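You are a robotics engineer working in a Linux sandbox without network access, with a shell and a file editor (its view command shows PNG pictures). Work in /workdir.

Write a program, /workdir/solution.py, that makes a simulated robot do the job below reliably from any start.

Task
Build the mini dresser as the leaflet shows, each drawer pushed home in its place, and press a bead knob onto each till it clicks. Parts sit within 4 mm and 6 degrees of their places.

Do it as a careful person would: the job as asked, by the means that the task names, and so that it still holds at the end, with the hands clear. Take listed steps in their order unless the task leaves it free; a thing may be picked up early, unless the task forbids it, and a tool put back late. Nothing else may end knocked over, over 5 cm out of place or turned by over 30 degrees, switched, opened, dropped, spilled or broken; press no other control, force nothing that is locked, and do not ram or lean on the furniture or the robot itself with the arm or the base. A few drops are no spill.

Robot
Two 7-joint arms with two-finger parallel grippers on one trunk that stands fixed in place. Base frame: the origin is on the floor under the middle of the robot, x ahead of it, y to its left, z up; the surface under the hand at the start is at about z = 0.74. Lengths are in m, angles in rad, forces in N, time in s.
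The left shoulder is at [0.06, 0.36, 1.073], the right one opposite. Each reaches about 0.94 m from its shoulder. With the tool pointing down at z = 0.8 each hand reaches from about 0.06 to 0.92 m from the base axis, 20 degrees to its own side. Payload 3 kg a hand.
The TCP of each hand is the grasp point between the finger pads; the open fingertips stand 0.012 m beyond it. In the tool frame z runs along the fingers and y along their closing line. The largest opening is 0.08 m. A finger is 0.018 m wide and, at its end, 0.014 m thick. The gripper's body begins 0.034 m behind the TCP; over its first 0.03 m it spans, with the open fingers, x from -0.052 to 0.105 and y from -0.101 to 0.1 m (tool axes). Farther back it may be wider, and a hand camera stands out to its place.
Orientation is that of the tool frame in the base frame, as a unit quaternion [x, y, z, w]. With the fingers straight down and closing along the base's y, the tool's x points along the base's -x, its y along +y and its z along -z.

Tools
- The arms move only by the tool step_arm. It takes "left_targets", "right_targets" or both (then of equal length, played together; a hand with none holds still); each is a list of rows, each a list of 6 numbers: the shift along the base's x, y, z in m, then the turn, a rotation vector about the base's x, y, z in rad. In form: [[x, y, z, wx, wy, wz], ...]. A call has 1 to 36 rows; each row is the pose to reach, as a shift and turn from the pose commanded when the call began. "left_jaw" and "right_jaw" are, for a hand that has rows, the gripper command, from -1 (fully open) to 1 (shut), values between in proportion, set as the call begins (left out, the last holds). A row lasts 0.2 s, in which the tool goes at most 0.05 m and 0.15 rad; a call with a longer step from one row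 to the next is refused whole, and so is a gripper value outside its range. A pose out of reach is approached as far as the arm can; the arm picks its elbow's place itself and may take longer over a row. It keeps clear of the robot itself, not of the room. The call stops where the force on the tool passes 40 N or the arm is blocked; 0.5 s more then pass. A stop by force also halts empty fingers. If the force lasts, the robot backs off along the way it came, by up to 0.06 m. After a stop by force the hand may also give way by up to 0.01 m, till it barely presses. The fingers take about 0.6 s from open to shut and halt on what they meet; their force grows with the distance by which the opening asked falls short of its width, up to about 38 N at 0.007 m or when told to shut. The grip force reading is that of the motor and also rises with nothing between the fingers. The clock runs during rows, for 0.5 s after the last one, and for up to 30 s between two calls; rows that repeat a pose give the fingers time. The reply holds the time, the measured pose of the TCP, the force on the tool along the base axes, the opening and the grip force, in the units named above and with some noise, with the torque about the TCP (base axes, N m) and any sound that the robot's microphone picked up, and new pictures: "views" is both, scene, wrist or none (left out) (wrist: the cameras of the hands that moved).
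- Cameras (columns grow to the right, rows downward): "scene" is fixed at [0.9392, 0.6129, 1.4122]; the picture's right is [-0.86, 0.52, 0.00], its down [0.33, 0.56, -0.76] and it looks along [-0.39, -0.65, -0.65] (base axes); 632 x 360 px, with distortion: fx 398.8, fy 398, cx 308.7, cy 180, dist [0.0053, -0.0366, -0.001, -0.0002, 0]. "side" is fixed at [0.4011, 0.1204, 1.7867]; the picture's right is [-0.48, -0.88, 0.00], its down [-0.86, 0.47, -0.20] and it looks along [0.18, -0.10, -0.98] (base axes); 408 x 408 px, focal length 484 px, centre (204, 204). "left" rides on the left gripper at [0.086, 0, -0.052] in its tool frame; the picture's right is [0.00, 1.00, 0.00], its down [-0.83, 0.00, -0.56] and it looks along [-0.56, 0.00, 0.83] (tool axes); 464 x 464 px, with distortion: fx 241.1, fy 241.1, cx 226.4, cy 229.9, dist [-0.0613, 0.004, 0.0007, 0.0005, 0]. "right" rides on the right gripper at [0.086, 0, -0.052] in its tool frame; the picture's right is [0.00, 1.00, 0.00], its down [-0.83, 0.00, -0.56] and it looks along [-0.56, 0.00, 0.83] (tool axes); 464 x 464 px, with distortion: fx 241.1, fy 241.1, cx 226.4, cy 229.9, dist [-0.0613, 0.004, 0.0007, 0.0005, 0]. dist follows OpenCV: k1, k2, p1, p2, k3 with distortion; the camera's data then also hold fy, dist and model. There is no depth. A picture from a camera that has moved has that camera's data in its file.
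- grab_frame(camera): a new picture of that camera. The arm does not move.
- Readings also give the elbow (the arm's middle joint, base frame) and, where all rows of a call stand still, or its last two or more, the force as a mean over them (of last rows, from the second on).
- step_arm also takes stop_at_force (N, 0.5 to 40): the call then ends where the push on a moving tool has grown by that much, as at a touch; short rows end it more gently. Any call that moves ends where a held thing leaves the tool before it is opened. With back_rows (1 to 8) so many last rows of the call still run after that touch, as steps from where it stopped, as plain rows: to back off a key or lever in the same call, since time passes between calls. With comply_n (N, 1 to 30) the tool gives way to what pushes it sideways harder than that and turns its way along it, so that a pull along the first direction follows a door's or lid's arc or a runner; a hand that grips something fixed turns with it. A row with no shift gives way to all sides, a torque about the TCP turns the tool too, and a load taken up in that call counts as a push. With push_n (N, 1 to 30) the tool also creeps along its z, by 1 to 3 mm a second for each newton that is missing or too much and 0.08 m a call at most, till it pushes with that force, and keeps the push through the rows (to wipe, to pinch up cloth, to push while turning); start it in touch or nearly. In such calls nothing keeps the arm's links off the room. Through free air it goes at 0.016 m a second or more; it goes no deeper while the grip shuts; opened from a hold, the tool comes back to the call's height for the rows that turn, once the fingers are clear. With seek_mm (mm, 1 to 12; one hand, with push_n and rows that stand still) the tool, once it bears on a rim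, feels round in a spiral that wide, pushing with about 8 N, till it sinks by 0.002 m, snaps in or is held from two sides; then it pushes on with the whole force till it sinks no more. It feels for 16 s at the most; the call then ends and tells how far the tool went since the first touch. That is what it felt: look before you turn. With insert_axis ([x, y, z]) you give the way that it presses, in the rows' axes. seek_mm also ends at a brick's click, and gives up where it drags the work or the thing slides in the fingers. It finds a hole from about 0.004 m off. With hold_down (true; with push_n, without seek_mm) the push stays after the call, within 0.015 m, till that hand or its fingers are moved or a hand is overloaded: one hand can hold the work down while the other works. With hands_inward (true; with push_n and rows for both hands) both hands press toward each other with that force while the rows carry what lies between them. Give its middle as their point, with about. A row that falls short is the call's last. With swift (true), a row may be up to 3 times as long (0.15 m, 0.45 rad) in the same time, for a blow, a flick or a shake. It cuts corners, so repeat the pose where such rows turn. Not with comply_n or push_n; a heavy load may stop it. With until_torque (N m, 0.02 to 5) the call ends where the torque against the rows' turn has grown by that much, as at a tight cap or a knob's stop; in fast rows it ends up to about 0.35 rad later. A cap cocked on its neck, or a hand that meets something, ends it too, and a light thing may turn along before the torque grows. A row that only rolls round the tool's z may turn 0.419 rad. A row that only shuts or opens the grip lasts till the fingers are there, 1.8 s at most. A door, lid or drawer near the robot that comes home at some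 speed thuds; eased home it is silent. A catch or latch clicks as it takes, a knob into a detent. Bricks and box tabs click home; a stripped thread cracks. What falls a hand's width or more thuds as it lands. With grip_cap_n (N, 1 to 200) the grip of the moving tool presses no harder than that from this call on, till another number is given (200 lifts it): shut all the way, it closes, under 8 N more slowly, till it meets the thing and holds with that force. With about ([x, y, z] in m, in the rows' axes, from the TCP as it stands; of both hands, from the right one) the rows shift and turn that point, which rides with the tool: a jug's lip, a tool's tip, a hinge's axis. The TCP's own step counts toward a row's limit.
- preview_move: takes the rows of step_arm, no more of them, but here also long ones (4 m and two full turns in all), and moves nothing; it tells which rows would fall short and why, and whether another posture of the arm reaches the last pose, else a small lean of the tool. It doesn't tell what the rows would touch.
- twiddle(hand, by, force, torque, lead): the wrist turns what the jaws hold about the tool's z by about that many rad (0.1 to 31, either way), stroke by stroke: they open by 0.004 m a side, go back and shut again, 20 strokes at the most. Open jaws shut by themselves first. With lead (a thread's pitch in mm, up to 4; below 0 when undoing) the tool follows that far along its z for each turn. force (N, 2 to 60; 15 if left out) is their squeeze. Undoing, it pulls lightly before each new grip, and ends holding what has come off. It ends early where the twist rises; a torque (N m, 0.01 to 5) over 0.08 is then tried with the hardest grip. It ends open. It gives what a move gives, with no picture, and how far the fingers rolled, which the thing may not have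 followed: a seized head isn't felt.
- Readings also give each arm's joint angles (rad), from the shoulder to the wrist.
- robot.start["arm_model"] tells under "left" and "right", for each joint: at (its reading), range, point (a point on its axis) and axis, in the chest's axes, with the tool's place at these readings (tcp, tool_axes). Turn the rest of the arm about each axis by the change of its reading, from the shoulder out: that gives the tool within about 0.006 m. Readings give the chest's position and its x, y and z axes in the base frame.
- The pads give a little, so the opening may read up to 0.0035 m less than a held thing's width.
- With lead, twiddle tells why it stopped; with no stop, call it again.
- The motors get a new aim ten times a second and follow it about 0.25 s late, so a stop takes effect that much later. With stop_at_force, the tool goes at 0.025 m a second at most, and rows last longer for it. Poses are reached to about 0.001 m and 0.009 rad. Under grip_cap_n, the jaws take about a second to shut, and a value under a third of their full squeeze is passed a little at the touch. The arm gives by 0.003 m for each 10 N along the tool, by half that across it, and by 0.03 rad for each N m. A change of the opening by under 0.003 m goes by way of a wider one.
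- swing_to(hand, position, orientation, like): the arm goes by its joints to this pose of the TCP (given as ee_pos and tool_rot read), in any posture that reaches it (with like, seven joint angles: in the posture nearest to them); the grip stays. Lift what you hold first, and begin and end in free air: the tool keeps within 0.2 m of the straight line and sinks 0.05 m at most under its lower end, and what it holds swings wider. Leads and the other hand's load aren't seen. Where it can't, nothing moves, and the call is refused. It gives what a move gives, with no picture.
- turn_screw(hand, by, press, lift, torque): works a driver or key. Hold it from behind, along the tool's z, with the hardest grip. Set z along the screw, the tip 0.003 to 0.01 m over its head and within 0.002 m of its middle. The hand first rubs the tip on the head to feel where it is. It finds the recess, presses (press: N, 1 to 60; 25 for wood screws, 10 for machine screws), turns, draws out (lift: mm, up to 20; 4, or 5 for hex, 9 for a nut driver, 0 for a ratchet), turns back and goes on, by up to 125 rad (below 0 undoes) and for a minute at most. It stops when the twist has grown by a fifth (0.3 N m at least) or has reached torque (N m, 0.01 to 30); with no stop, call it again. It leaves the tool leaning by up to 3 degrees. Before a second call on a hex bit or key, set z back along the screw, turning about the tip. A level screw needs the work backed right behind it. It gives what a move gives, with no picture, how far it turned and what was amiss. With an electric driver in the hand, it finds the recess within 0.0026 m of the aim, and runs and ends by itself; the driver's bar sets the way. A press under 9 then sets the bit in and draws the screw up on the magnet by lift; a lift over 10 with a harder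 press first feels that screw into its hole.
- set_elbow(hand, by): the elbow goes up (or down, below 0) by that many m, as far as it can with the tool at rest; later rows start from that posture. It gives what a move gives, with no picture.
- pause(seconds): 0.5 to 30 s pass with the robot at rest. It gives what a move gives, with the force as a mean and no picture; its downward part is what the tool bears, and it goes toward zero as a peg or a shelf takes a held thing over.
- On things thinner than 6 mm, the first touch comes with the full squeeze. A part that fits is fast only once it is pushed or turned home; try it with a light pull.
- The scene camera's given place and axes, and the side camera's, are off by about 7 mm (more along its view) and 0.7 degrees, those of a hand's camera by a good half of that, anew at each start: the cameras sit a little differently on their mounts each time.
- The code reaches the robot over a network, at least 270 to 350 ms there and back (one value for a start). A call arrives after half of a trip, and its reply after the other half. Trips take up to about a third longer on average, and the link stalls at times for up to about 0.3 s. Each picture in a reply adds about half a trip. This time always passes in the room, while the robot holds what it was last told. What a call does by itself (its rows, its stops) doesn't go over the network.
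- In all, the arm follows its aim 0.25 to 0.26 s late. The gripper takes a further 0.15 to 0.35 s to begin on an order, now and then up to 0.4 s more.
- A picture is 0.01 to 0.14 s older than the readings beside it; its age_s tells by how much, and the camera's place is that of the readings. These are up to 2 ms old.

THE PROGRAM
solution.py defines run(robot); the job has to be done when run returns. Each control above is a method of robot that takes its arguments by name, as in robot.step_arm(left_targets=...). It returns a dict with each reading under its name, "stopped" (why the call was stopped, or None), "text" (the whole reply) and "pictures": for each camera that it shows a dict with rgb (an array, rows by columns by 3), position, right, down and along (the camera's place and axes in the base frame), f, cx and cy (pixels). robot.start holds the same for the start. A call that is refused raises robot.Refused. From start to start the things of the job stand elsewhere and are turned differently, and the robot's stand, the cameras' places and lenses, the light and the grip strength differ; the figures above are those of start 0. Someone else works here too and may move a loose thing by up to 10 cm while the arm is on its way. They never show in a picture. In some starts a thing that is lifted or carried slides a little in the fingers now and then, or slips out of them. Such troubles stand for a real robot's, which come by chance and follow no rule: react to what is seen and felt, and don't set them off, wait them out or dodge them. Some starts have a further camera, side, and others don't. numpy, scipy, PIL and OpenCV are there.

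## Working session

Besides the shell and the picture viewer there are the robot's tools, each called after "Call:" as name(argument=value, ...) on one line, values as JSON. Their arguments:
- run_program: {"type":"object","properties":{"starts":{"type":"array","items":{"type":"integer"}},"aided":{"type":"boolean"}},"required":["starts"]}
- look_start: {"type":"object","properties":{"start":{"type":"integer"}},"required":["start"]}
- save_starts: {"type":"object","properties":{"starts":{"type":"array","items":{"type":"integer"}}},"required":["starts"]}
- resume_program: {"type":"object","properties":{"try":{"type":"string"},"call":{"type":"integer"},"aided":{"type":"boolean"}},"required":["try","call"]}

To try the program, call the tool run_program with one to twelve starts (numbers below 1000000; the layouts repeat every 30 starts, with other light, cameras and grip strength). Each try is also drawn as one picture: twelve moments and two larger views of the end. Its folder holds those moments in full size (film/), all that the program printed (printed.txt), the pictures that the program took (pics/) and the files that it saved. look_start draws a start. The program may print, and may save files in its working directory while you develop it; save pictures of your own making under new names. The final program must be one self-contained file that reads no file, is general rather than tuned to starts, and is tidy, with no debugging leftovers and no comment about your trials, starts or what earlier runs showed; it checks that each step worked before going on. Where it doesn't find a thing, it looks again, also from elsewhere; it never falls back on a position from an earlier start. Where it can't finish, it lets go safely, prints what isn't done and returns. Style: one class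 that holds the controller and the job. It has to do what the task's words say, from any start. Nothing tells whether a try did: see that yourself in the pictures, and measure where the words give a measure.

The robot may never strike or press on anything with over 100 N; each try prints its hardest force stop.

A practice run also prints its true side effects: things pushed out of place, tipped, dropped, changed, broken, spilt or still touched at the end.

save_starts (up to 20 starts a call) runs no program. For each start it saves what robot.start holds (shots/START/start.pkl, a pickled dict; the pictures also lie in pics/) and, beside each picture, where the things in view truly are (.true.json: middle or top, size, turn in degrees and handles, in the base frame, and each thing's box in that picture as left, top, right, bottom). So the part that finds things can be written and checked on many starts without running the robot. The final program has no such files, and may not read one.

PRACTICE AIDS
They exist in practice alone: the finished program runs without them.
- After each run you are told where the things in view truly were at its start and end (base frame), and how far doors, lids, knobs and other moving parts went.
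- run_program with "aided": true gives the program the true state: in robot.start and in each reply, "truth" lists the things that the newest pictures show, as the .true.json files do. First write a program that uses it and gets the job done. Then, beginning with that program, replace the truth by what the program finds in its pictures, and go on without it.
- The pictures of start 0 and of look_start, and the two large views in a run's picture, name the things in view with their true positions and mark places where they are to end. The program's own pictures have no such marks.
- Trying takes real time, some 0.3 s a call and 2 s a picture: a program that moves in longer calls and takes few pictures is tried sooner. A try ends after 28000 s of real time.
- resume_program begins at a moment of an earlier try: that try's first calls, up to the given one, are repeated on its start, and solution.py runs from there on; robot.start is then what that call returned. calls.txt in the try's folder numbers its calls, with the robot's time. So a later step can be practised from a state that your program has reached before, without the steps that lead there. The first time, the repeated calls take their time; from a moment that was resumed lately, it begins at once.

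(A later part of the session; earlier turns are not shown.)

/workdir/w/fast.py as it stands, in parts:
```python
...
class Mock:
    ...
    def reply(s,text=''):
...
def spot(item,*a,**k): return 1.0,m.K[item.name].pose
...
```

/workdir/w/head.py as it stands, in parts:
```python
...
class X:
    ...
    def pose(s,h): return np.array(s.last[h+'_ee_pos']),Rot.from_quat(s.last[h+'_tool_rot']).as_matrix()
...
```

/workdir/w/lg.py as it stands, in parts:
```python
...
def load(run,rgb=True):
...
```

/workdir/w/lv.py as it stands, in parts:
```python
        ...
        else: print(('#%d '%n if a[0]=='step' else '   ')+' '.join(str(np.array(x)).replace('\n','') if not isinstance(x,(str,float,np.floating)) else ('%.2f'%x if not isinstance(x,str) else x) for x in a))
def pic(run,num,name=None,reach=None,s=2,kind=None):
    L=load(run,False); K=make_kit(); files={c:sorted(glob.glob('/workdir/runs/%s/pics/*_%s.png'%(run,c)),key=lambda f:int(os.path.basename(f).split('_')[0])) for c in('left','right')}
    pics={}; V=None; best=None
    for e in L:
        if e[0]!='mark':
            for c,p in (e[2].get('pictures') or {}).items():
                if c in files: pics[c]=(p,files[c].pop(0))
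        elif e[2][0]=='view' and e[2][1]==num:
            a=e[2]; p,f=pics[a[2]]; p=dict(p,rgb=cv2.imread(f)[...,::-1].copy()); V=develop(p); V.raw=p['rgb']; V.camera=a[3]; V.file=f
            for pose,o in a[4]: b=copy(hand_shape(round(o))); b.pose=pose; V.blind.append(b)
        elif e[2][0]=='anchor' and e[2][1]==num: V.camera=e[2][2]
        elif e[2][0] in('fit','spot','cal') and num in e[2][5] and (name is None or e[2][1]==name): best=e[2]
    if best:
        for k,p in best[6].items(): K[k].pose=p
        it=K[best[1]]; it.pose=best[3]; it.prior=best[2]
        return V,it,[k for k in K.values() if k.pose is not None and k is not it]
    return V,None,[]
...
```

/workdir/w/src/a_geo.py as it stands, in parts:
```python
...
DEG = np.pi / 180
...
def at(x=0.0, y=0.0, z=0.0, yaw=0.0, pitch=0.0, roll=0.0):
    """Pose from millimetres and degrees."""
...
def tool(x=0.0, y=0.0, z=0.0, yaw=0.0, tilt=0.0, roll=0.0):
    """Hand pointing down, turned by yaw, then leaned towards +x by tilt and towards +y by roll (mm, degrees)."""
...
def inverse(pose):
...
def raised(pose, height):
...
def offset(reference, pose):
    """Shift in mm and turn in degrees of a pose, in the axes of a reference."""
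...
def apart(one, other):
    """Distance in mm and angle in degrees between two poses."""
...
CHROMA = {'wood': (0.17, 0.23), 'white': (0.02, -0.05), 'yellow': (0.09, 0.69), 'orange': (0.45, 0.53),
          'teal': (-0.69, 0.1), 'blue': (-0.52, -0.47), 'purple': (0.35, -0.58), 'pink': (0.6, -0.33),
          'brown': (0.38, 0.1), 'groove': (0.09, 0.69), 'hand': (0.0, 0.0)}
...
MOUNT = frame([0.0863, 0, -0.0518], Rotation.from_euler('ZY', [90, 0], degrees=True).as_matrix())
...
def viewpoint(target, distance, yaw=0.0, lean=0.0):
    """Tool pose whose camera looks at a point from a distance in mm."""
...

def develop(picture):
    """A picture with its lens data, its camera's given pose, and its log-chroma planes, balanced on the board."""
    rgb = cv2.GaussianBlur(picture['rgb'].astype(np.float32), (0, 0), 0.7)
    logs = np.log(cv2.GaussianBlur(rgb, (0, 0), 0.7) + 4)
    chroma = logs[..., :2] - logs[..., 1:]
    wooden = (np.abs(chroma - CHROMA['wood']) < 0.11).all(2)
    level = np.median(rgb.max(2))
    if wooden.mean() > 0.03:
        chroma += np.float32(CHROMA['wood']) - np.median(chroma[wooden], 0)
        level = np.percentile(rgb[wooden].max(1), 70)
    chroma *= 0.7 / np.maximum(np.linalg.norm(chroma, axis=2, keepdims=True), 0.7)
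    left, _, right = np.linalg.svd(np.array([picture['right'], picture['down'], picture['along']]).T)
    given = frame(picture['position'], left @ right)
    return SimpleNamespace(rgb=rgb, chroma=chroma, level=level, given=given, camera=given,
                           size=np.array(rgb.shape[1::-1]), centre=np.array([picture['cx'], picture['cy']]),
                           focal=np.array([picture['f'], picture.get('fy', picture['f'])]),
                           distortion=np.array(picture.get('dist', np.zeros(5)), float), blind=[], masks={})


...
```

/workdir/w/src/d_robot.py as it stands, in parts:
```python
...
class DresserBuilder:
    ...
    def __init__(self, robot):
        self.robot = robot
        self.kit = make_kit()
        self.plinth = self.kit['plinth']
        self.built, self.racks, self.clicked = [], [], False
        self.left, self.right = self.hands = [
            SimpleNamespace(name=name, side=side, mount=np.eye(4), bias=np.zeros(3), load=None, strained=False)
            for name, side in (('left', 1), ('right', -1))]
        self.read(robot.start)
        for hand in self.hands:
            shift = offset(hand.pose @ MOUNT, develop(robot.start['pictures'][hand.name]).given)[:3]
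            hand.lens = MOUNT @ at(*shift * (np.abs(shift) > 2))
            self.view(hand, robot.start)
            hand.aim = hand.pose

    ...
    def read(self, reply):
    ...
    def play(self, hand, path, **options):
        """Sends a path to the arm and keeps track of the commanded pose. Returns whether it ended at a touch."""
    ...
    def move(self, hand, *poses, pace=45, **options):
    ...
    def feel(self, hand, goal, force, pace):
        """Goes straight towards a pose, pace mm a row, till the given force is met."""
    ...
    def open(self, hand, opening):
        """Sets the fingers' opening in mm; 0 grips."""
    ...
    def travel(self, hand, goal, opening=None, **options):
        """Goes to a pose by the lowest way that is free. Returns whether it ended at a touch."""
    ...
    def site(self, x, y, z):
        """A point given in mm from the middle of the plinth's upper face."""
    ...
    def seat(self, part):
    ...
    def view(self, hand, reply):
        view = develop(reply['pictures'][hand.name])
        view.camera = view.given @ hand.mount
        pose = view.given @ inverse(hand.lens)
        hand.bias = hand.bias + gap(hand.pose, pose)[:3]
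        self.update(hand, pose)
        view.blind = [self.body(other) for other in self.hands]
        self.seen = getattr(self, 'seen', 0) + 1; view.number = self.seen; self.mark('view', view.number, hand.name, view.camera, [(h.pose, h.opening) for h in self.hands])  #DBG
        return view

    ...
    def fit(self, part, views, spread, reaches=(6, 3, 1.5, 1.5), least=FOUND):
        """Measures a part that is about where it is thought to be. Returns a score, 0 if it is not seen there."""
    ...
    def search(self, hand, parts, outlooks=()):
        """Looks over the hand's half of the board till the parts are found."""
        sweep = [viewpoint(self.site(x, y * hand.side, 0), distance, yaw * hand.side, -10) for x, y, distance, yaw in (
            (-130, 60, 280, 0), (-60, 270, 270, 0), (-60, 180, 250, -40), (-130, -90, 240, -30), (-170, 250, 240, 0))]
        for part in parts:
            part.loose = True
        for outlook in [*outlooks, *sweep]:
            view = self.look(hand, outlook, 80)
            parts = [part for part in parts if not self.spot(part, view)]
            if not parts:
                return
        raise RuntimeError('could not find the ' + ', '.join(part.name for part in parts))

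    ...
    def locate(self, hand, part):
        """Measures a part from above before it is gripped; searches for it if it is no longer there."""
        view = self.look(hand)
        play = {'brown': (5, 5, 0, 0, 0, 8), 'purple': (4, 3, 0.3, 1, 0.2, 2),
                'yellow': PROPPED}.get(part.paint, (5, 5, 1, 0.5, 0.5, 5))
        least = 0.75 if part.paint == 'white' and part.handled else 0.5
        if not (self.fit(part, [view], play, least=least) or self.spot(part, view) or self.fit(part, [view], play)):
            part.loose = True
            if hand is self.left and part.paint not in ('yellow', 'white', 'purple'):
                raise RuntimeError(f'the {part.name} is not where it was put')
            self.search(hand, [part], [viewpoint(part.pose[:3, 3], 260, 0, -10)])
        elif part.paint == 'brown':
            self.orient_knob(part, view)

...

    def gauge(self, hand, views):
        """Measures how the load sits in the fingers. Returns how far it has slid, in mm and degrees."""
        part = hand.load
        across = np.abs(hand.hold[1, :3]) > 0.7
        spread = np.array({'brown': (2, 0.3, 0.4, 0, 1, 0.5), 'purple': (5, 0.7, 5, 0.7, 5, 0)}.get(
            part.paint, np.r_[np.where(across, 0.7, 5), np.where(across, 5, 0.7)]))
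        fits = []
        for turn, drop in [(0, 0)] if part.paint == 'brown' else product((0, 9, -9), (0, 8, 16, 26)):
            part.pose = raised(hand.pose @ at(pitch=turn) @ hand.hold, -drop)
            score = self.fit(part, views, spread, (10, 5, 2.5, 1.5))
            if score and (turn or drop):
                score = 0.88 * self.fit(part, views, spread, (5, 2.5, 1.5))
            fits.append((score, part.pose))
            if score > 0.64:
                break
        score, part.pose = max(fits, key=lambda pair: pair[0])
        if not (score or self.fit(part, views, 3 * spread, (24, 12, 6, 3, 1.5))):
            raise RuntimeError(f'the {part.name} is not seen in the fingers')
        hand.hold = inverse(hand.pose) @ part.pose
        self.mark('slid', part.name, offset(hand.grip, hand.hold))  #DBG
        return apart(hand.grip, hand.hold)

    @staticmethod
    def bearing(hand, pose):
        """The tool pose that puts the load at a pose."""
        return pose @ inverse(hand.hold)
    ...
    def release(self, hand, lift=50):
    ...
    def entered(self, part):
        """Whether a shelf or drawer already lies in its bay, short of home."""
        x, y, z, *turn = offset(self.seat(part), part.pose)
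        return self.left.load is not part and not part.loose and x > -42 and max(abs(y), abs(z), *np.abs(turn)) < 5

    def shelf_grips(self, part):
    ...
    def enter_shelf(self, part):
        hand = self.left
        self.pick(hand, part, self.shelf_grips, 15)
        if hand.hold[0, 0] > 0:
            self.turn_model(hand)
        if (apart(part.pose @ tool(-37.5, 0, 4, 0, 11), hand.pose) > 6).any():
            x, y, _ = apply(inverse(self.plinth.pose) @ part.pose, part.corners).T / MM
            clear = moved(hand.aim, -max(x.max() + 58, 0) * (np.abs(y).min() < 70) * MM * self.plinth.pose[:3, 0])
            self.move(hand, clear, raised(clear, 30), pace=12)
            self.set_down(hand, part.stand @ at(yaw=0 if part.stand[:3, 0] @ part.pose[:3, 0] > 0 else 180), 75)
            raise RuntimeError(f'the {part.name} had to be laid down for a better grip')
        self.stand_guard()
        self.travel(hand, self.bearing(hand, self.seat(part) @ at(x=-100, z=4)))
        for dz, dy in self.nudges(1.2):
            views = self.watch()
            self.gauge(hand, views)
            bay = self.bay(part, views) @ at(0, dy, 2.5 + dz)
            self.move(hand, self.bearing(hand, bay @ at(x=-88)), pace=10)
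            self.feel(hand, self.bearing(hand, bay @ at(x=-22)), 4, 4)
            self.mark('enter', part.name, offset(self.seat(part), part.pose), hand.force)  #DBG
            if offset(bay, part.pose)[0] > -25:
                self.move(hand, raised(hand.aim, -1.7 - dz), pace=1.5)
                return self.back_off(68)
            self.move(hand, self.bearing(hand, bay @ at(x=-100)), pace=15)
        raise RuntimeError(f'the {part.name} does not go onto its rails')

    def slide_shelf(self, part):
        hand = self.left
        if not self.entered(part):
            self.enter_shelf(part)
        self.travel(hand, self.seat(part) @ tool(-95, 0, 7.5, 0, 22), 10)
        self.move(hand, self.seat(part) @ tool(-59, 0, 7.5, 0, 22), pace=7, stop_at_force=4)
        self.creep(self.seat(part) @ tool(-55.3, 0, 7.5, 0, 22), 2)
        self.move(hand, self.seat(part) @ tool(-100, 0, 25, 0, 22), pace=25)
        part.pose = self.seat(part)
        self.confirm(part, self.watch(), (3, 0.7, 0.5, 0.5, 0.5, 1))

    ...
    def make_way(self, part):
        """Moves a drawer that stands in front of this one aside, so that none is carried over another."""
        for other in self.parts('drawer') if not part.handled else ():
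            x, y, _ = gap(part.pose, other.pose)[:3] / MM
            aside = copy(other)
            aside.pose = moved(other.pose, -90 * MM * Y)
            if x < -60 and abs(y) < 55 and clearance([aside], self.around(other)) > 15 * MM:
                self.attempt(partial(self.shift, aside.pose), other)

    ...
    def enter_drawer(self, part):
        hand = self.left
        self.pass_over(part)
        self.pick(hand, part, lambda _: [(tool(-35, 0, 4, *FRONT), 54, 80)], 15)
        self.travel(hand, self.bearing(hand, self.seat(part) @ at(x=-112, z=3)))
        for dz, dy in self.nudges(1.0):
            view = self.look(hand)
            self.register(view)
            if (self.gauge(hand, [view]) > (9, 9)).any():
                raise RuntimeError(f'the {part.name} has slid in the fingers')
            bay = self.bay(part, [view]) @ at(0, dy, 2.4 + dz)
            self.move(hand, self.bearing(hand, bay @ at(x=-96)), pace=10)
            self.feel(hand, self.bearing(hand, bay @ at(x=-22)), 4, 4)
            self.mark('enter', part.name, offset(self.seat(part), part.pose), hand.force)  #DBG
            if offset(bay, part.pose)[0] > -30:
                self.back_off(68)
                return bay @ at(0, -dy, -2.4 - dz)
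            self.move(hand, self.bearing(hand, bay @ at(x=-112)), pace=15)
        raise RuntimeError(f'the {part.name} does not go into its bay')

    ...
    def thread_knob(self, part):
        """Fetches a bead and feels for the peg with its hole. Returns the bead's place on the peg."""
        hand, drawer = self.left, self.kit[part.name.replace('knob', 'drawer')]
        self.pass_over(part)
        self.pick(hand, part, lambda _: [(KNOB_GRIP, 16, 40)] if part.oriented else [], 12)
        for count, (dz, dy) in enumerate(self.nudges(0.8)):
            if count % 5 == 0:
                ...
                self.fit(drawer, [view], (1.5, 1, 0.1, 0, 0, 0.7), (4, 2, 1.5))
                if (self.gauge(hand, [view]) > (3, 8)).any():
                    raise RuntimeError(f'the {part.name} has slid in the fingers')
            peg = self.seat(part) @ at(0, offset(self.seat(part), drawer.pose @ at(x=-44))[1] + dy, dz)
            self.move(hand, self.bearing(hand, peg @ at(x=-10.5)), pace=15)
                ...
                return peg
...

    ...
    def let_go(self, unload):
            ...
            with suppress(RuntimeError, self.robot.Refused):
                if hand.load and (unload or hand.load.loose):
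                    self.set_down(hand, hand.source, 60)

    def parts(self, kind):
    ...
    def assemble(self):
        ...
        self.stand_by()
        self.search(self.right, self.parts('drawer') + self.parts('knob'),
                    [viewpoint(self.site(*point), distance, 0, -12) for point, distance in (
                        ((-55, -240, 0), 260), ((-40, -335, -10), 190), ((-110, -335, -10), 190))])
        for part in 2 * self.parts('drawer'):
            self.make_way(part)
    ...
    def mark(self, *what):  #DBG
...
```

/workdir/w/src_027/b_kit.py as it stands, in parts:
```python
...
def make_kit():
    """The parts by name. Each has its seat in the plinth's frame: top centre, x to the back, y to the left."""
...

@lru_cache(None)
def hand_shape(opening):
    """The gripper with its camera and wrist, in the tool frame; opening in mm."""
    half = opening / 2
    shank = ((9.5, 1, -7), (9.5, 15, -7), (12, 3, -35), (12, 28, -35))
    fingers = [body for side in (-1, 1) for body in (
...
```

View /workdir/w/a.png

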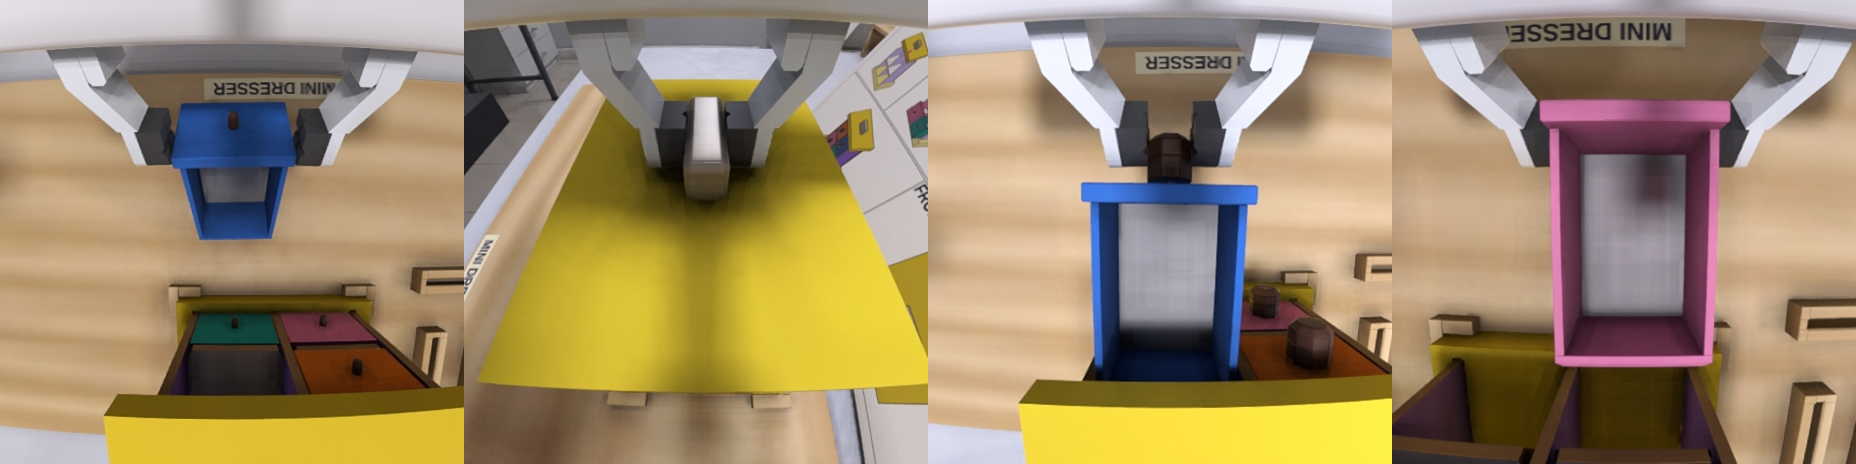

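```bash
cd /workdir/w && python lv.py 020_start214 'blue knob' | cut -c1-200 | grep -v creep | head -40; diff <(sed -n '/def thread_knob/,/# --.*the job/p' src_020/d_robot.py) <(sed -n '/def thread_knob/,/# --.*the job/p' src/d_robot.py)
```

```text
#645 step blue knob 0
   hole blue knob 0.92 -0.61
   slid blue knob [1.1 0.2 0.0 -0.0 0.0 0.0]
   peg blue knob [3.0 -0.0 0.3 -0.2 0.1 -0.0] [0.0 0.0] [-5.7 0.6 1.3] False
   peg blue knob [2.5 0.1 -0.0 -0.2 0.1 -0.0] [0.0 0.0] [-5.5 0.6 3.0] False
   peg blue knob [2.7 1.0 -0.1 -0.3 0.1 -0.2] [0.8 0.0] [-5.9 0.4 2.8] False
   peg blue knob [3.1 -1.0 0.3 -0.2 0.1 -0.0] [-0.8 0.0] [-5.3 0.3 1.1] False
   peg blue knob [2.8 -0.1 -0.2 0.2 0.2 -0.0] [0.0 -0.8] [-5.5 0.4 2.6] False
   fit plinth 0.07 v[97] seat [0.0 0.0 0.0 0.0 0.0 0.0] 
   fit blue drawer 0.11 v[97] seat [-1.2 0.2 -0.0 0.0 -0.1 0.2] 
   slid blue knob [0.5 0.1 -0.2 -0.0 0.9 0.1]
  #785 1293s l r2 [-72.3 -30.3 79.4 -180.4 40.6 -0.1] F [-1.4 -0.7 0.1] w15.8 heard: snap 
   peg blue knob [-9.6 0.6 0.7 0.1 0.3 0.1] [0.0 0.8] [-1.4 -0.7 0.1] True
   fit blue knob 0.08 v[98] seat [-0.2 -0.1 0.0 0.0 -0.0 -0.1] 
   fit blue knob 0.22 v[98] seat [-3.9 -0.4 0.1 -0.0 0.0 0.0] 
   setback blue knob the blue knob is not seen in its place
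#791 step blue knob 1
2c2
<         """Fetches a bead, feels for the peg with its hole and presses it on."""
---
>         """Fetches a bead and feels for the peg with its hole. Returns the bead's place on the peg."""
17c17
<                 self.creep(self.bearing(hand, peg @ at(x=3.5)), 5)
---
>                 return peg
19,20d18
<             if self.clicked:
<                 return
26c24
<         """Takes hold of a bead that already sits on its peg and presses it home."""
---
>         """Takes hold of a bead that already sits on its peg, and pushes it and the drawer back to their places."""
40c38
<         self.creep(self.bearing(hand, self.seat(part) @ at(x=0 if clicked else 3.5)), 5)
---
>         self.creep(self.bearing(hand, self.seat(part)), 5)
43a42,43
>         """Presses a bead onto its peg, a little harder each time, till it clicks."""
>         hand = self.left
45a46
>             peg = self.seat(part)
48,49c49,56
<             self.thread_knob(part)
<         self.trim(self.left, self.bearing(self.left, part.pose @ at(y=offset(part.pose, self.seat(part))[1])))
---
>             peg = self.thread_knob(part)
>         for force, (dz, dy) in zip((5, 7, 7, 9, 9, 11), self.nudges(0.6)):
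>             self.creep(self.bearing(hand, peg @ at(8, dy, dz)), force)
>             self.mark('peg', part.name, offset(self.seat(part), part.pose), (dy, dz), hand.force, self.clicked)  #DBG
>             if self.clicked:
>                 break
>             self.move(hand, moved(hand.aim, -2 * MM * peg[:3, 0]), pace=2)
>         self.trim(hand, self.bearing(hand, part.pose @ at(y=offset(part.pose, self.seat(part))[1])))
```

```bash
cd /workdir/w && python - <<'E'
def edit(f,*pairs):
    s=open('src/'+f).read()
    for a,b in pairs:
        assert s.count(a)==1,(s.count(a),a); s=s.replace(a,b)
    open('src/'+f,'w').write(s)
edit('a_geo.py',
('''def develop(picture):
    """A picture with its lens data, its camera's given pose, and its log-chroma planes, balanced on the board."""
''','''def develop(picture, tint=None):
    """A picture with its lens data, its camera's given pose, and its log-chroma planes, balanced on the board.

    The tint is the camera's colour cast as far as it is known; else the grey gripper at the lower edge gives it.
    """
'''),
('''    wooden = (np.abs(chroma - CHROMA['wood']) < 0.11).all(2)
''','''    if tint is None:
        tint = np.median(chroma[-12:, 150:-150], (0, 1)) - np.float32((0.025, -0.03))
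    wooden = (np.abs(chroma - tint - CHROMA['wood']) < 0.11).all(2)
'''),
('''        chroma += np.float32(CHROMA['wood']) - np.median(chroma[wooden], 0)
        level = np.percentile(rgb[wooden].max(1), 70)
''','''        tint = np.median(chroma[wooden], 0) - np.float32(CHROMA['wood'])
        level = np.percentile(rgb[wooden].max(1), 70)
    chroma -= tint
'''),
('chroma=chroma, level=level,','chroma=chroma, tint=tint, level=level,'))
edit('d_robot.py',
('''            shift = offset(hand.pose @ MOUNT, develop(robot.start['pictures'][hand.name]).given)[:3]
            hand.lens = MOUNT @ at(*shift * (np.abs(shift) > 2))
''','''            first = develop(robot.start['pictures'][hand.name])
            shift = offset(hand.pose @ MOUNT, first.given)[:3]
            hand.lens, hand.tint = MOUNT @ at(*shift * (np.abs(shift) > 2)), first.tint
'''),
("view = develop(reply['pictures'][hand.name])","view = develop(reply['pictures'][hand.name], hand.tint)"),
('''        """Looks over the hand's half of the board till the parts are found."""
''','''        """Looks where the parts were last, then over the hand's half of the board, till they are found."""
        last = [viewpoint(part.pose[:3, 3], 260, 0, -10) for part in parts if part.pose is not None]
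'''),
('for outlook in [*outlooks, *sweep]:','for outlook in [*last, *outlooks, *sweep]:'),
('''            self.search(hand, [part], [viewpoint(part.pose[:3, 3], 260, 0, -10)])
        elif''','''            self.search(hand, [part])
        elif'''),
('''            self.search(hand, [part], [viewpoint(part.pose[:3, 3], 260, 0, -10)])
        goal''','''            self.search(hand, [part])
        goal'''),
('''        x, y, z, *turn = offset(self.seat(part), part.pose)
        return self.left.load is not part and not part.loose and x > -42 and max(abs(y), abs(z), *np.abs(turn)) < 5
''','''        if part.loose or part is self.left.load:
            return False
        x, *others = offset(self.seat(part), part.pose)
        return x > -42 and np.abs(others).max() < 5
'''),
('''        for other in self.parts('drawer') if not part.handled else ():
''','''        for other in [] if part.handled or part.loose else [other for other in self.parts('drawer') if not other.loose]:
'''),
('''        self.search(self.right, self.parts('drawer') + self.parts('knob'),
                    [viewpoint(self.site(*point), distance, 0, -12) for point, distance in (
                        ((-55, -240, 0), 260), ((-40, -335, -10), 190), ((-110, -335, -10), 190))])
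''','''        with suppress(RuntimeError):
            self.search(self.right, self.parts('drawer') + self.parts('knob'),
                        [viewpoint(self.site(*point), distance, 0, -12) for point, distance in (
                            ((-55, -240, 0), 260), ((-40, -335, -10), 190), ((-110, -335, -10), 190))])
'''),
('''    def gauge(self, hand, views):
        """Measures how the load sits in the fingers. Returns how far it has slid, in mm and degrees."""
''','''    def gauge(self, hand, views, limit=None):
        """Measures how the load sits in the fingers. If it has slid past a limit (mm, degrees), it needs a new grip."""
'''),
('''        if not (score or self.fit(part, views, 3 * spread, (24, 12, 6, 3, 1.5))):
            raise RuntimeError(f'the {part.name} is not seen in the fingers')
        hand.hold = inverse(hand.pose) @ part.pose
        self.mark('slid', part.name, offset(hand.grip, hand.hold))  #DBG
        return apart(hand.grip, hand.hold)
''','''        if not (score or self.fit(part, views, 3 * spread, (24, 12, 6, 3, 1.5))):
            part.loose = limit is not None
            raise RuntimeError(f'the {part.name} is not seen in the fingers')
        hand.hold = inverse(hand.pose) @ part.pose
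        self.mark('slid', part.name, offset(hand.grip, hand.hold))  #DBG
        if limit and (apart(hand.grip, hand.hold) > limit).any():
            part.loose = True
            raise RuntimeError(f'the {part.name} has slid in the fingers')
'''),
('''            if (self.gauge(hand, [view]) > (9, 9)).any():
                raise RuntimeError(f'the {part.name} has slid in the fingers')
''','''            self.gauge(hand, [view], (9, 9))
'''),
('''                if (self.gauge(hand, [view]) > (3, 8)).any():
                    raise RuntimeError(f'the {part.name} has slid in the fingers')
''','''                self.gauge(hand, [view], (3, 8))
'''),
('''            self.gauge(hand, views)
            bay = self.bay(part, views)''','''            self.gauge(hand, views, (14, 15))
            bay = self.bay(part, views)'''),
('''    def slide_shelf(self, part):
''','''    def lay_flat(self):
        """Rests the free end of a shelf that hangs in the fingers on the board, and tips the shelf flat about it."""
        hand, length = self.left, 79
        ground = self.plinth.pose @ at(-135, 20, -self.plinth.rest)
        self.move(hand, raised(hand.aim, 50))
        self.travel(hand, ground @ tool(0, 0, 100, 0, 8))
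        self.feel(hand, ground @ tool(0, 0, 16, 0, 8), 2, 2)
        slope = np.arcsin(min(offset(ground, hand.pose)[2] / length, 1))
        self.mark('hung', slope / DEG, hand.force)  #DBG
        self.play(hand, [ground @ tool(length * (np.cos(slope) - np.cos(angle)), 0, length * np.sin(angle), 0, 8)
                         for angle in np.arange(slope, 0.2, -0.04)], stop_at_force=8)
        self.mark('laid', offset(ground, hand.pose), hand.force, self.text)  #DBG
        self.release(hand)

    def slide_shelf(self, part):
'''),
('''                if hand.load and (unload or hand.load.loose):
                    self.set_down''','''                if hand.load and hand.load.loose and hand.load.paint == 'white':
                    self.lay_flat()
                elif hand.load and (unload or hand.load.loose):
                    self.set_down'''))
E
grep -n 'develop(' *.py | grep -v '^t[0-9]' | cut -c1-140; cat faults.py; cat rec.py | head -60
```

```text
lv.py:42:            a=e[2]; p,f=pics[a[2]]; p=dict(p,rgb=cv2.imread(f)[...,::-1].copy()); V=develop(p); V.raw=p['rgb']; V.camera=a[3]; V.fi
sol_020.py:195:def develop(picture):
sol_020.py:539:            shift = offset(hand.pose @ MOUNT, develop(robot.start['pictures'][hand.name]).given)[:3]
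sol_020.py:721:        view = develop(reply['pictures'][hand.name])
vt.py:12:            v=develop(p); v.hand=c; v.tag=tag; v.truth=e[2].get('truth'); v.raw=p['rgb']; v.last=last; v.file=p['file']; out.append


# ---- development only: deliberate drops, to exercise the recoveries ----
_RATES = %s
_play = DresserBuilder.play
def _faulty(self, hand, path, **options):
    if not hasattr(self, '_rng'):
        self._rng = np.random.default_rng(int(abs(self.robot.start['left_ee_pos'][0] * 1e4 + self.robot.start['right_ee_pos'][1] * 1e7))); self._drops = {}
    part = hand.load
    if part is not None and 'stop_at_force' not in options and not part.loose and len(path) >= 3 and apart(path[0], path[-1])[0] > 60 and self._drops.get((part.name, hand.name), 0) < _RATES.get('most', 1) and not getattr(self, '_calm', 0):
        rate = _RATES.get(part.name.split()[-1], 0)
        if self._rng.random() < rate:
            self._drops[part.name, hand.name] = self._drops.get((part.name, hand.name), 0) + 1
            k = int(self._rng.integers(1, len(path) - 1))
            if _play(self, hand, path[:k], **options): return True
            self.mark('inject', part.name, offset(self.plinth.pose, part.pose))
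            hand.load = None
            _play(self, hand, path[k:k + 4], **self.jaw(hand, min(hand.opening + 6, 80)))
            _play(self, hand, [hand.aim] * 2, **self.jaw(hand, 0))
            hand.load = part
            return _play(self, hand, [hand.aim])
    return _play(self, hand, path, **options)
DresserBuilder.play = _faulty
_set_down = DresserBuilder.set_down
def _calm_set_down(self, hand, *a):
    self._calm = hand is self.left
    try: _set_down(self, hand, *a)
    finally: self._calm = 0
DresserBuilder.set_down = _calm_set_down
ATTEMPTS = _RATES.get('attempts', ATTEMPTS)
if _RATES.get('drag'):
    _choose = DresserBuilder.choose_grip
    def _choose_or_drag(self, hand, part, grips):
        n = getattr(self, '_drops', {}).get((part.name, 'left'), 0)
        if part.paint == 'white' and n > getattr(part, '_dragged', 0):
            part._dragged = n
            return _choose(self, hand, part, lambda _: [])
        return _choose(self, hand, part, grips)
    DresserBuilder.choose_grip = _choose_or_drag
if _RATES.get('unwind'):
    _unwind = DresserBuilder.unwind
    def _forced(self, hand):
        hand.strained |= self._rng.random() < _RATES['unwind']
        return _unwind(self, hand)
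    DresserBuilder.unwind = _forced


# ---- development recorder (not part of the final program) ----
import pickle as _pickle, time as _time


class _Rec:
    def __init__(s, robot):
        s._r = robot; s.Refused = robot.Refused; s.start = robot.start
        s.log = [('start', {}, s._slim(robot.start), _time.time(), _time.process_time())]

    def _slim(s, r):
        r = dict(r)
        r['pictures'] = {k: {a: b for a, b in p.items() if a != 'rgb'} for k, p in (r.get('pictures') or {}).items()}
        return r

    def __getattr__(s, name):
        def call(**kw):
            try:
                r = getattr(s._r, name)(**kw)
            except s.Refused as e:
                s.log.append((name, kw, {'refused': str(e)}, _time.time(), _time.process_time())); raise
            s.log.append((name, kw, s._slim(r), _time.time(), _time.process_time()))
            return r
        return call

    def mark(s, *a):
        s.log.append(('mark', {}, a, _time.time(), _time.process_time()))

    def save(s):
        _pickle.dump(s.log, open('log.pkl', 'wb'))
```

```bash
cd /workdir/w && sed -i "s/V=develop(p); V.raw/V=develop(p,TINT(run,a[2])); V.raw/" lv.py && python - <<'E'
s=open('lv.py').read()
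s=s.replace("def pic(run,","""@lru_cache(None)
def TINT(run,c):
    f=sorted(glob.glob('/workdir/runs/%s/pics/*_%s.png'%(run,c)),key=lambda f:int(os.path.basename(f).split('_')[0]))[0]
    return develop(dict(load(run,False)[0][2]['pictures'][c],rgb=cv2.imread(f)[...,::-1].copy())).tint
def pic(run,""",1); open('lv.py','w').write(s)
E
python - <<'E'
from lv import *
run='027_start223'; L=load(run,False); oth=[e[2] for e in L if e[0]=='mark' and e[2][0]=='spot'][-1][6]
K=make_kit()
for k,p in oth.items(): K[k].pose=p
P=K['plinth'].pose
for n in (61,62,63):
    V=pic(run,n)[0]; print(V.tint)
    for k in K.values():
        if 'knob' in k.name: k.pose=None
    for k in K.values():
        if 'knob' in k.name:
            sc,pose=spot(k,V,[o for o in K.values() if o.pose is not None],P[2,3]-.018); k.pose=pose
            print(n,k.name,'%.2f'%sc,offset(P,pose) if pose is not None else '')
E
python build.py && OMP_NUM_THREADS=1 python fast.py 0 2 8 13 2>&1 | tail -12
```

```text
[-0.2 -0.1]
61 pink knob 0.62 [-32.7 -335.0 -10.0 0.0 0.0 -2.7]
61 teal knob 0.60 [-152.7 -335.0 -10.0 0.0 0.0 0.4]
61 orange knob 0.50 [-92.7 -334.8 -9.9 0.0 0.0 0.4]
61 blue knob 0.50 [29.6 -335.2 -9.8 0.0 0.0 174.9]
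[-0.2 -0.1]
62 pink knob 0.71 [-92.9 -335.0 -9.7 0.0 0.0 -0.6]
62 teal knob 0.68 [-152.9 -335.0 -10.2 0.0 0.0 -0.1]
62 orange knob 0.62 [-32.7 -335.0 -10.2 0.0 0.0 1.6]
62 blue knob 0.44 [27.1 -335.2 -10.1 0.0 0.0 0.3]
[-0.2 -0.1]
63 pink knob 0.69 [-153.1 -334.7 -9.9 0.0 0.0 -0.9]
63 teal knob 0.66 [-92.9 -334.8 -10.3 0.0 0.0 -0.7]
63 orange knob 0.52 [-30.5 -334.9 -9.6 -0.0 -0.0 -179.0]
63 blue knob 0.38 [29.8 -335.0 -9.8 -0.0 -0.0 -179.7]
1522 lines
== 8 ((735, 95), (-151, 93, -87))
The dresser is built.
  calls 451 rows 2257 pics 83 swings 0
   l sing knob 0.022 blue knob [-111  274  188 -180   40    0]
   r sing survey 0.034 survey [-66  66 141 -46  10 -10]
   r stretch 0.754 survey [-66  66 141 -46  10 -10]
   wall 0.049 survey [-285 -375  304   28    0    0]
== 13 ((585, -55), (-163, 190, -90))
The dresser is built.
  calls 453 rows 2302 pics 83 swings 0
   l sing knob 0.037 blue knob [ -60  280  190 -180   40    0]
   l sing shelf 0.029 left shelf [-141  335   55    0   14    0]
```

```bash
cd /workdir/w && cp -r src src_028
```

```text
(no output)
```

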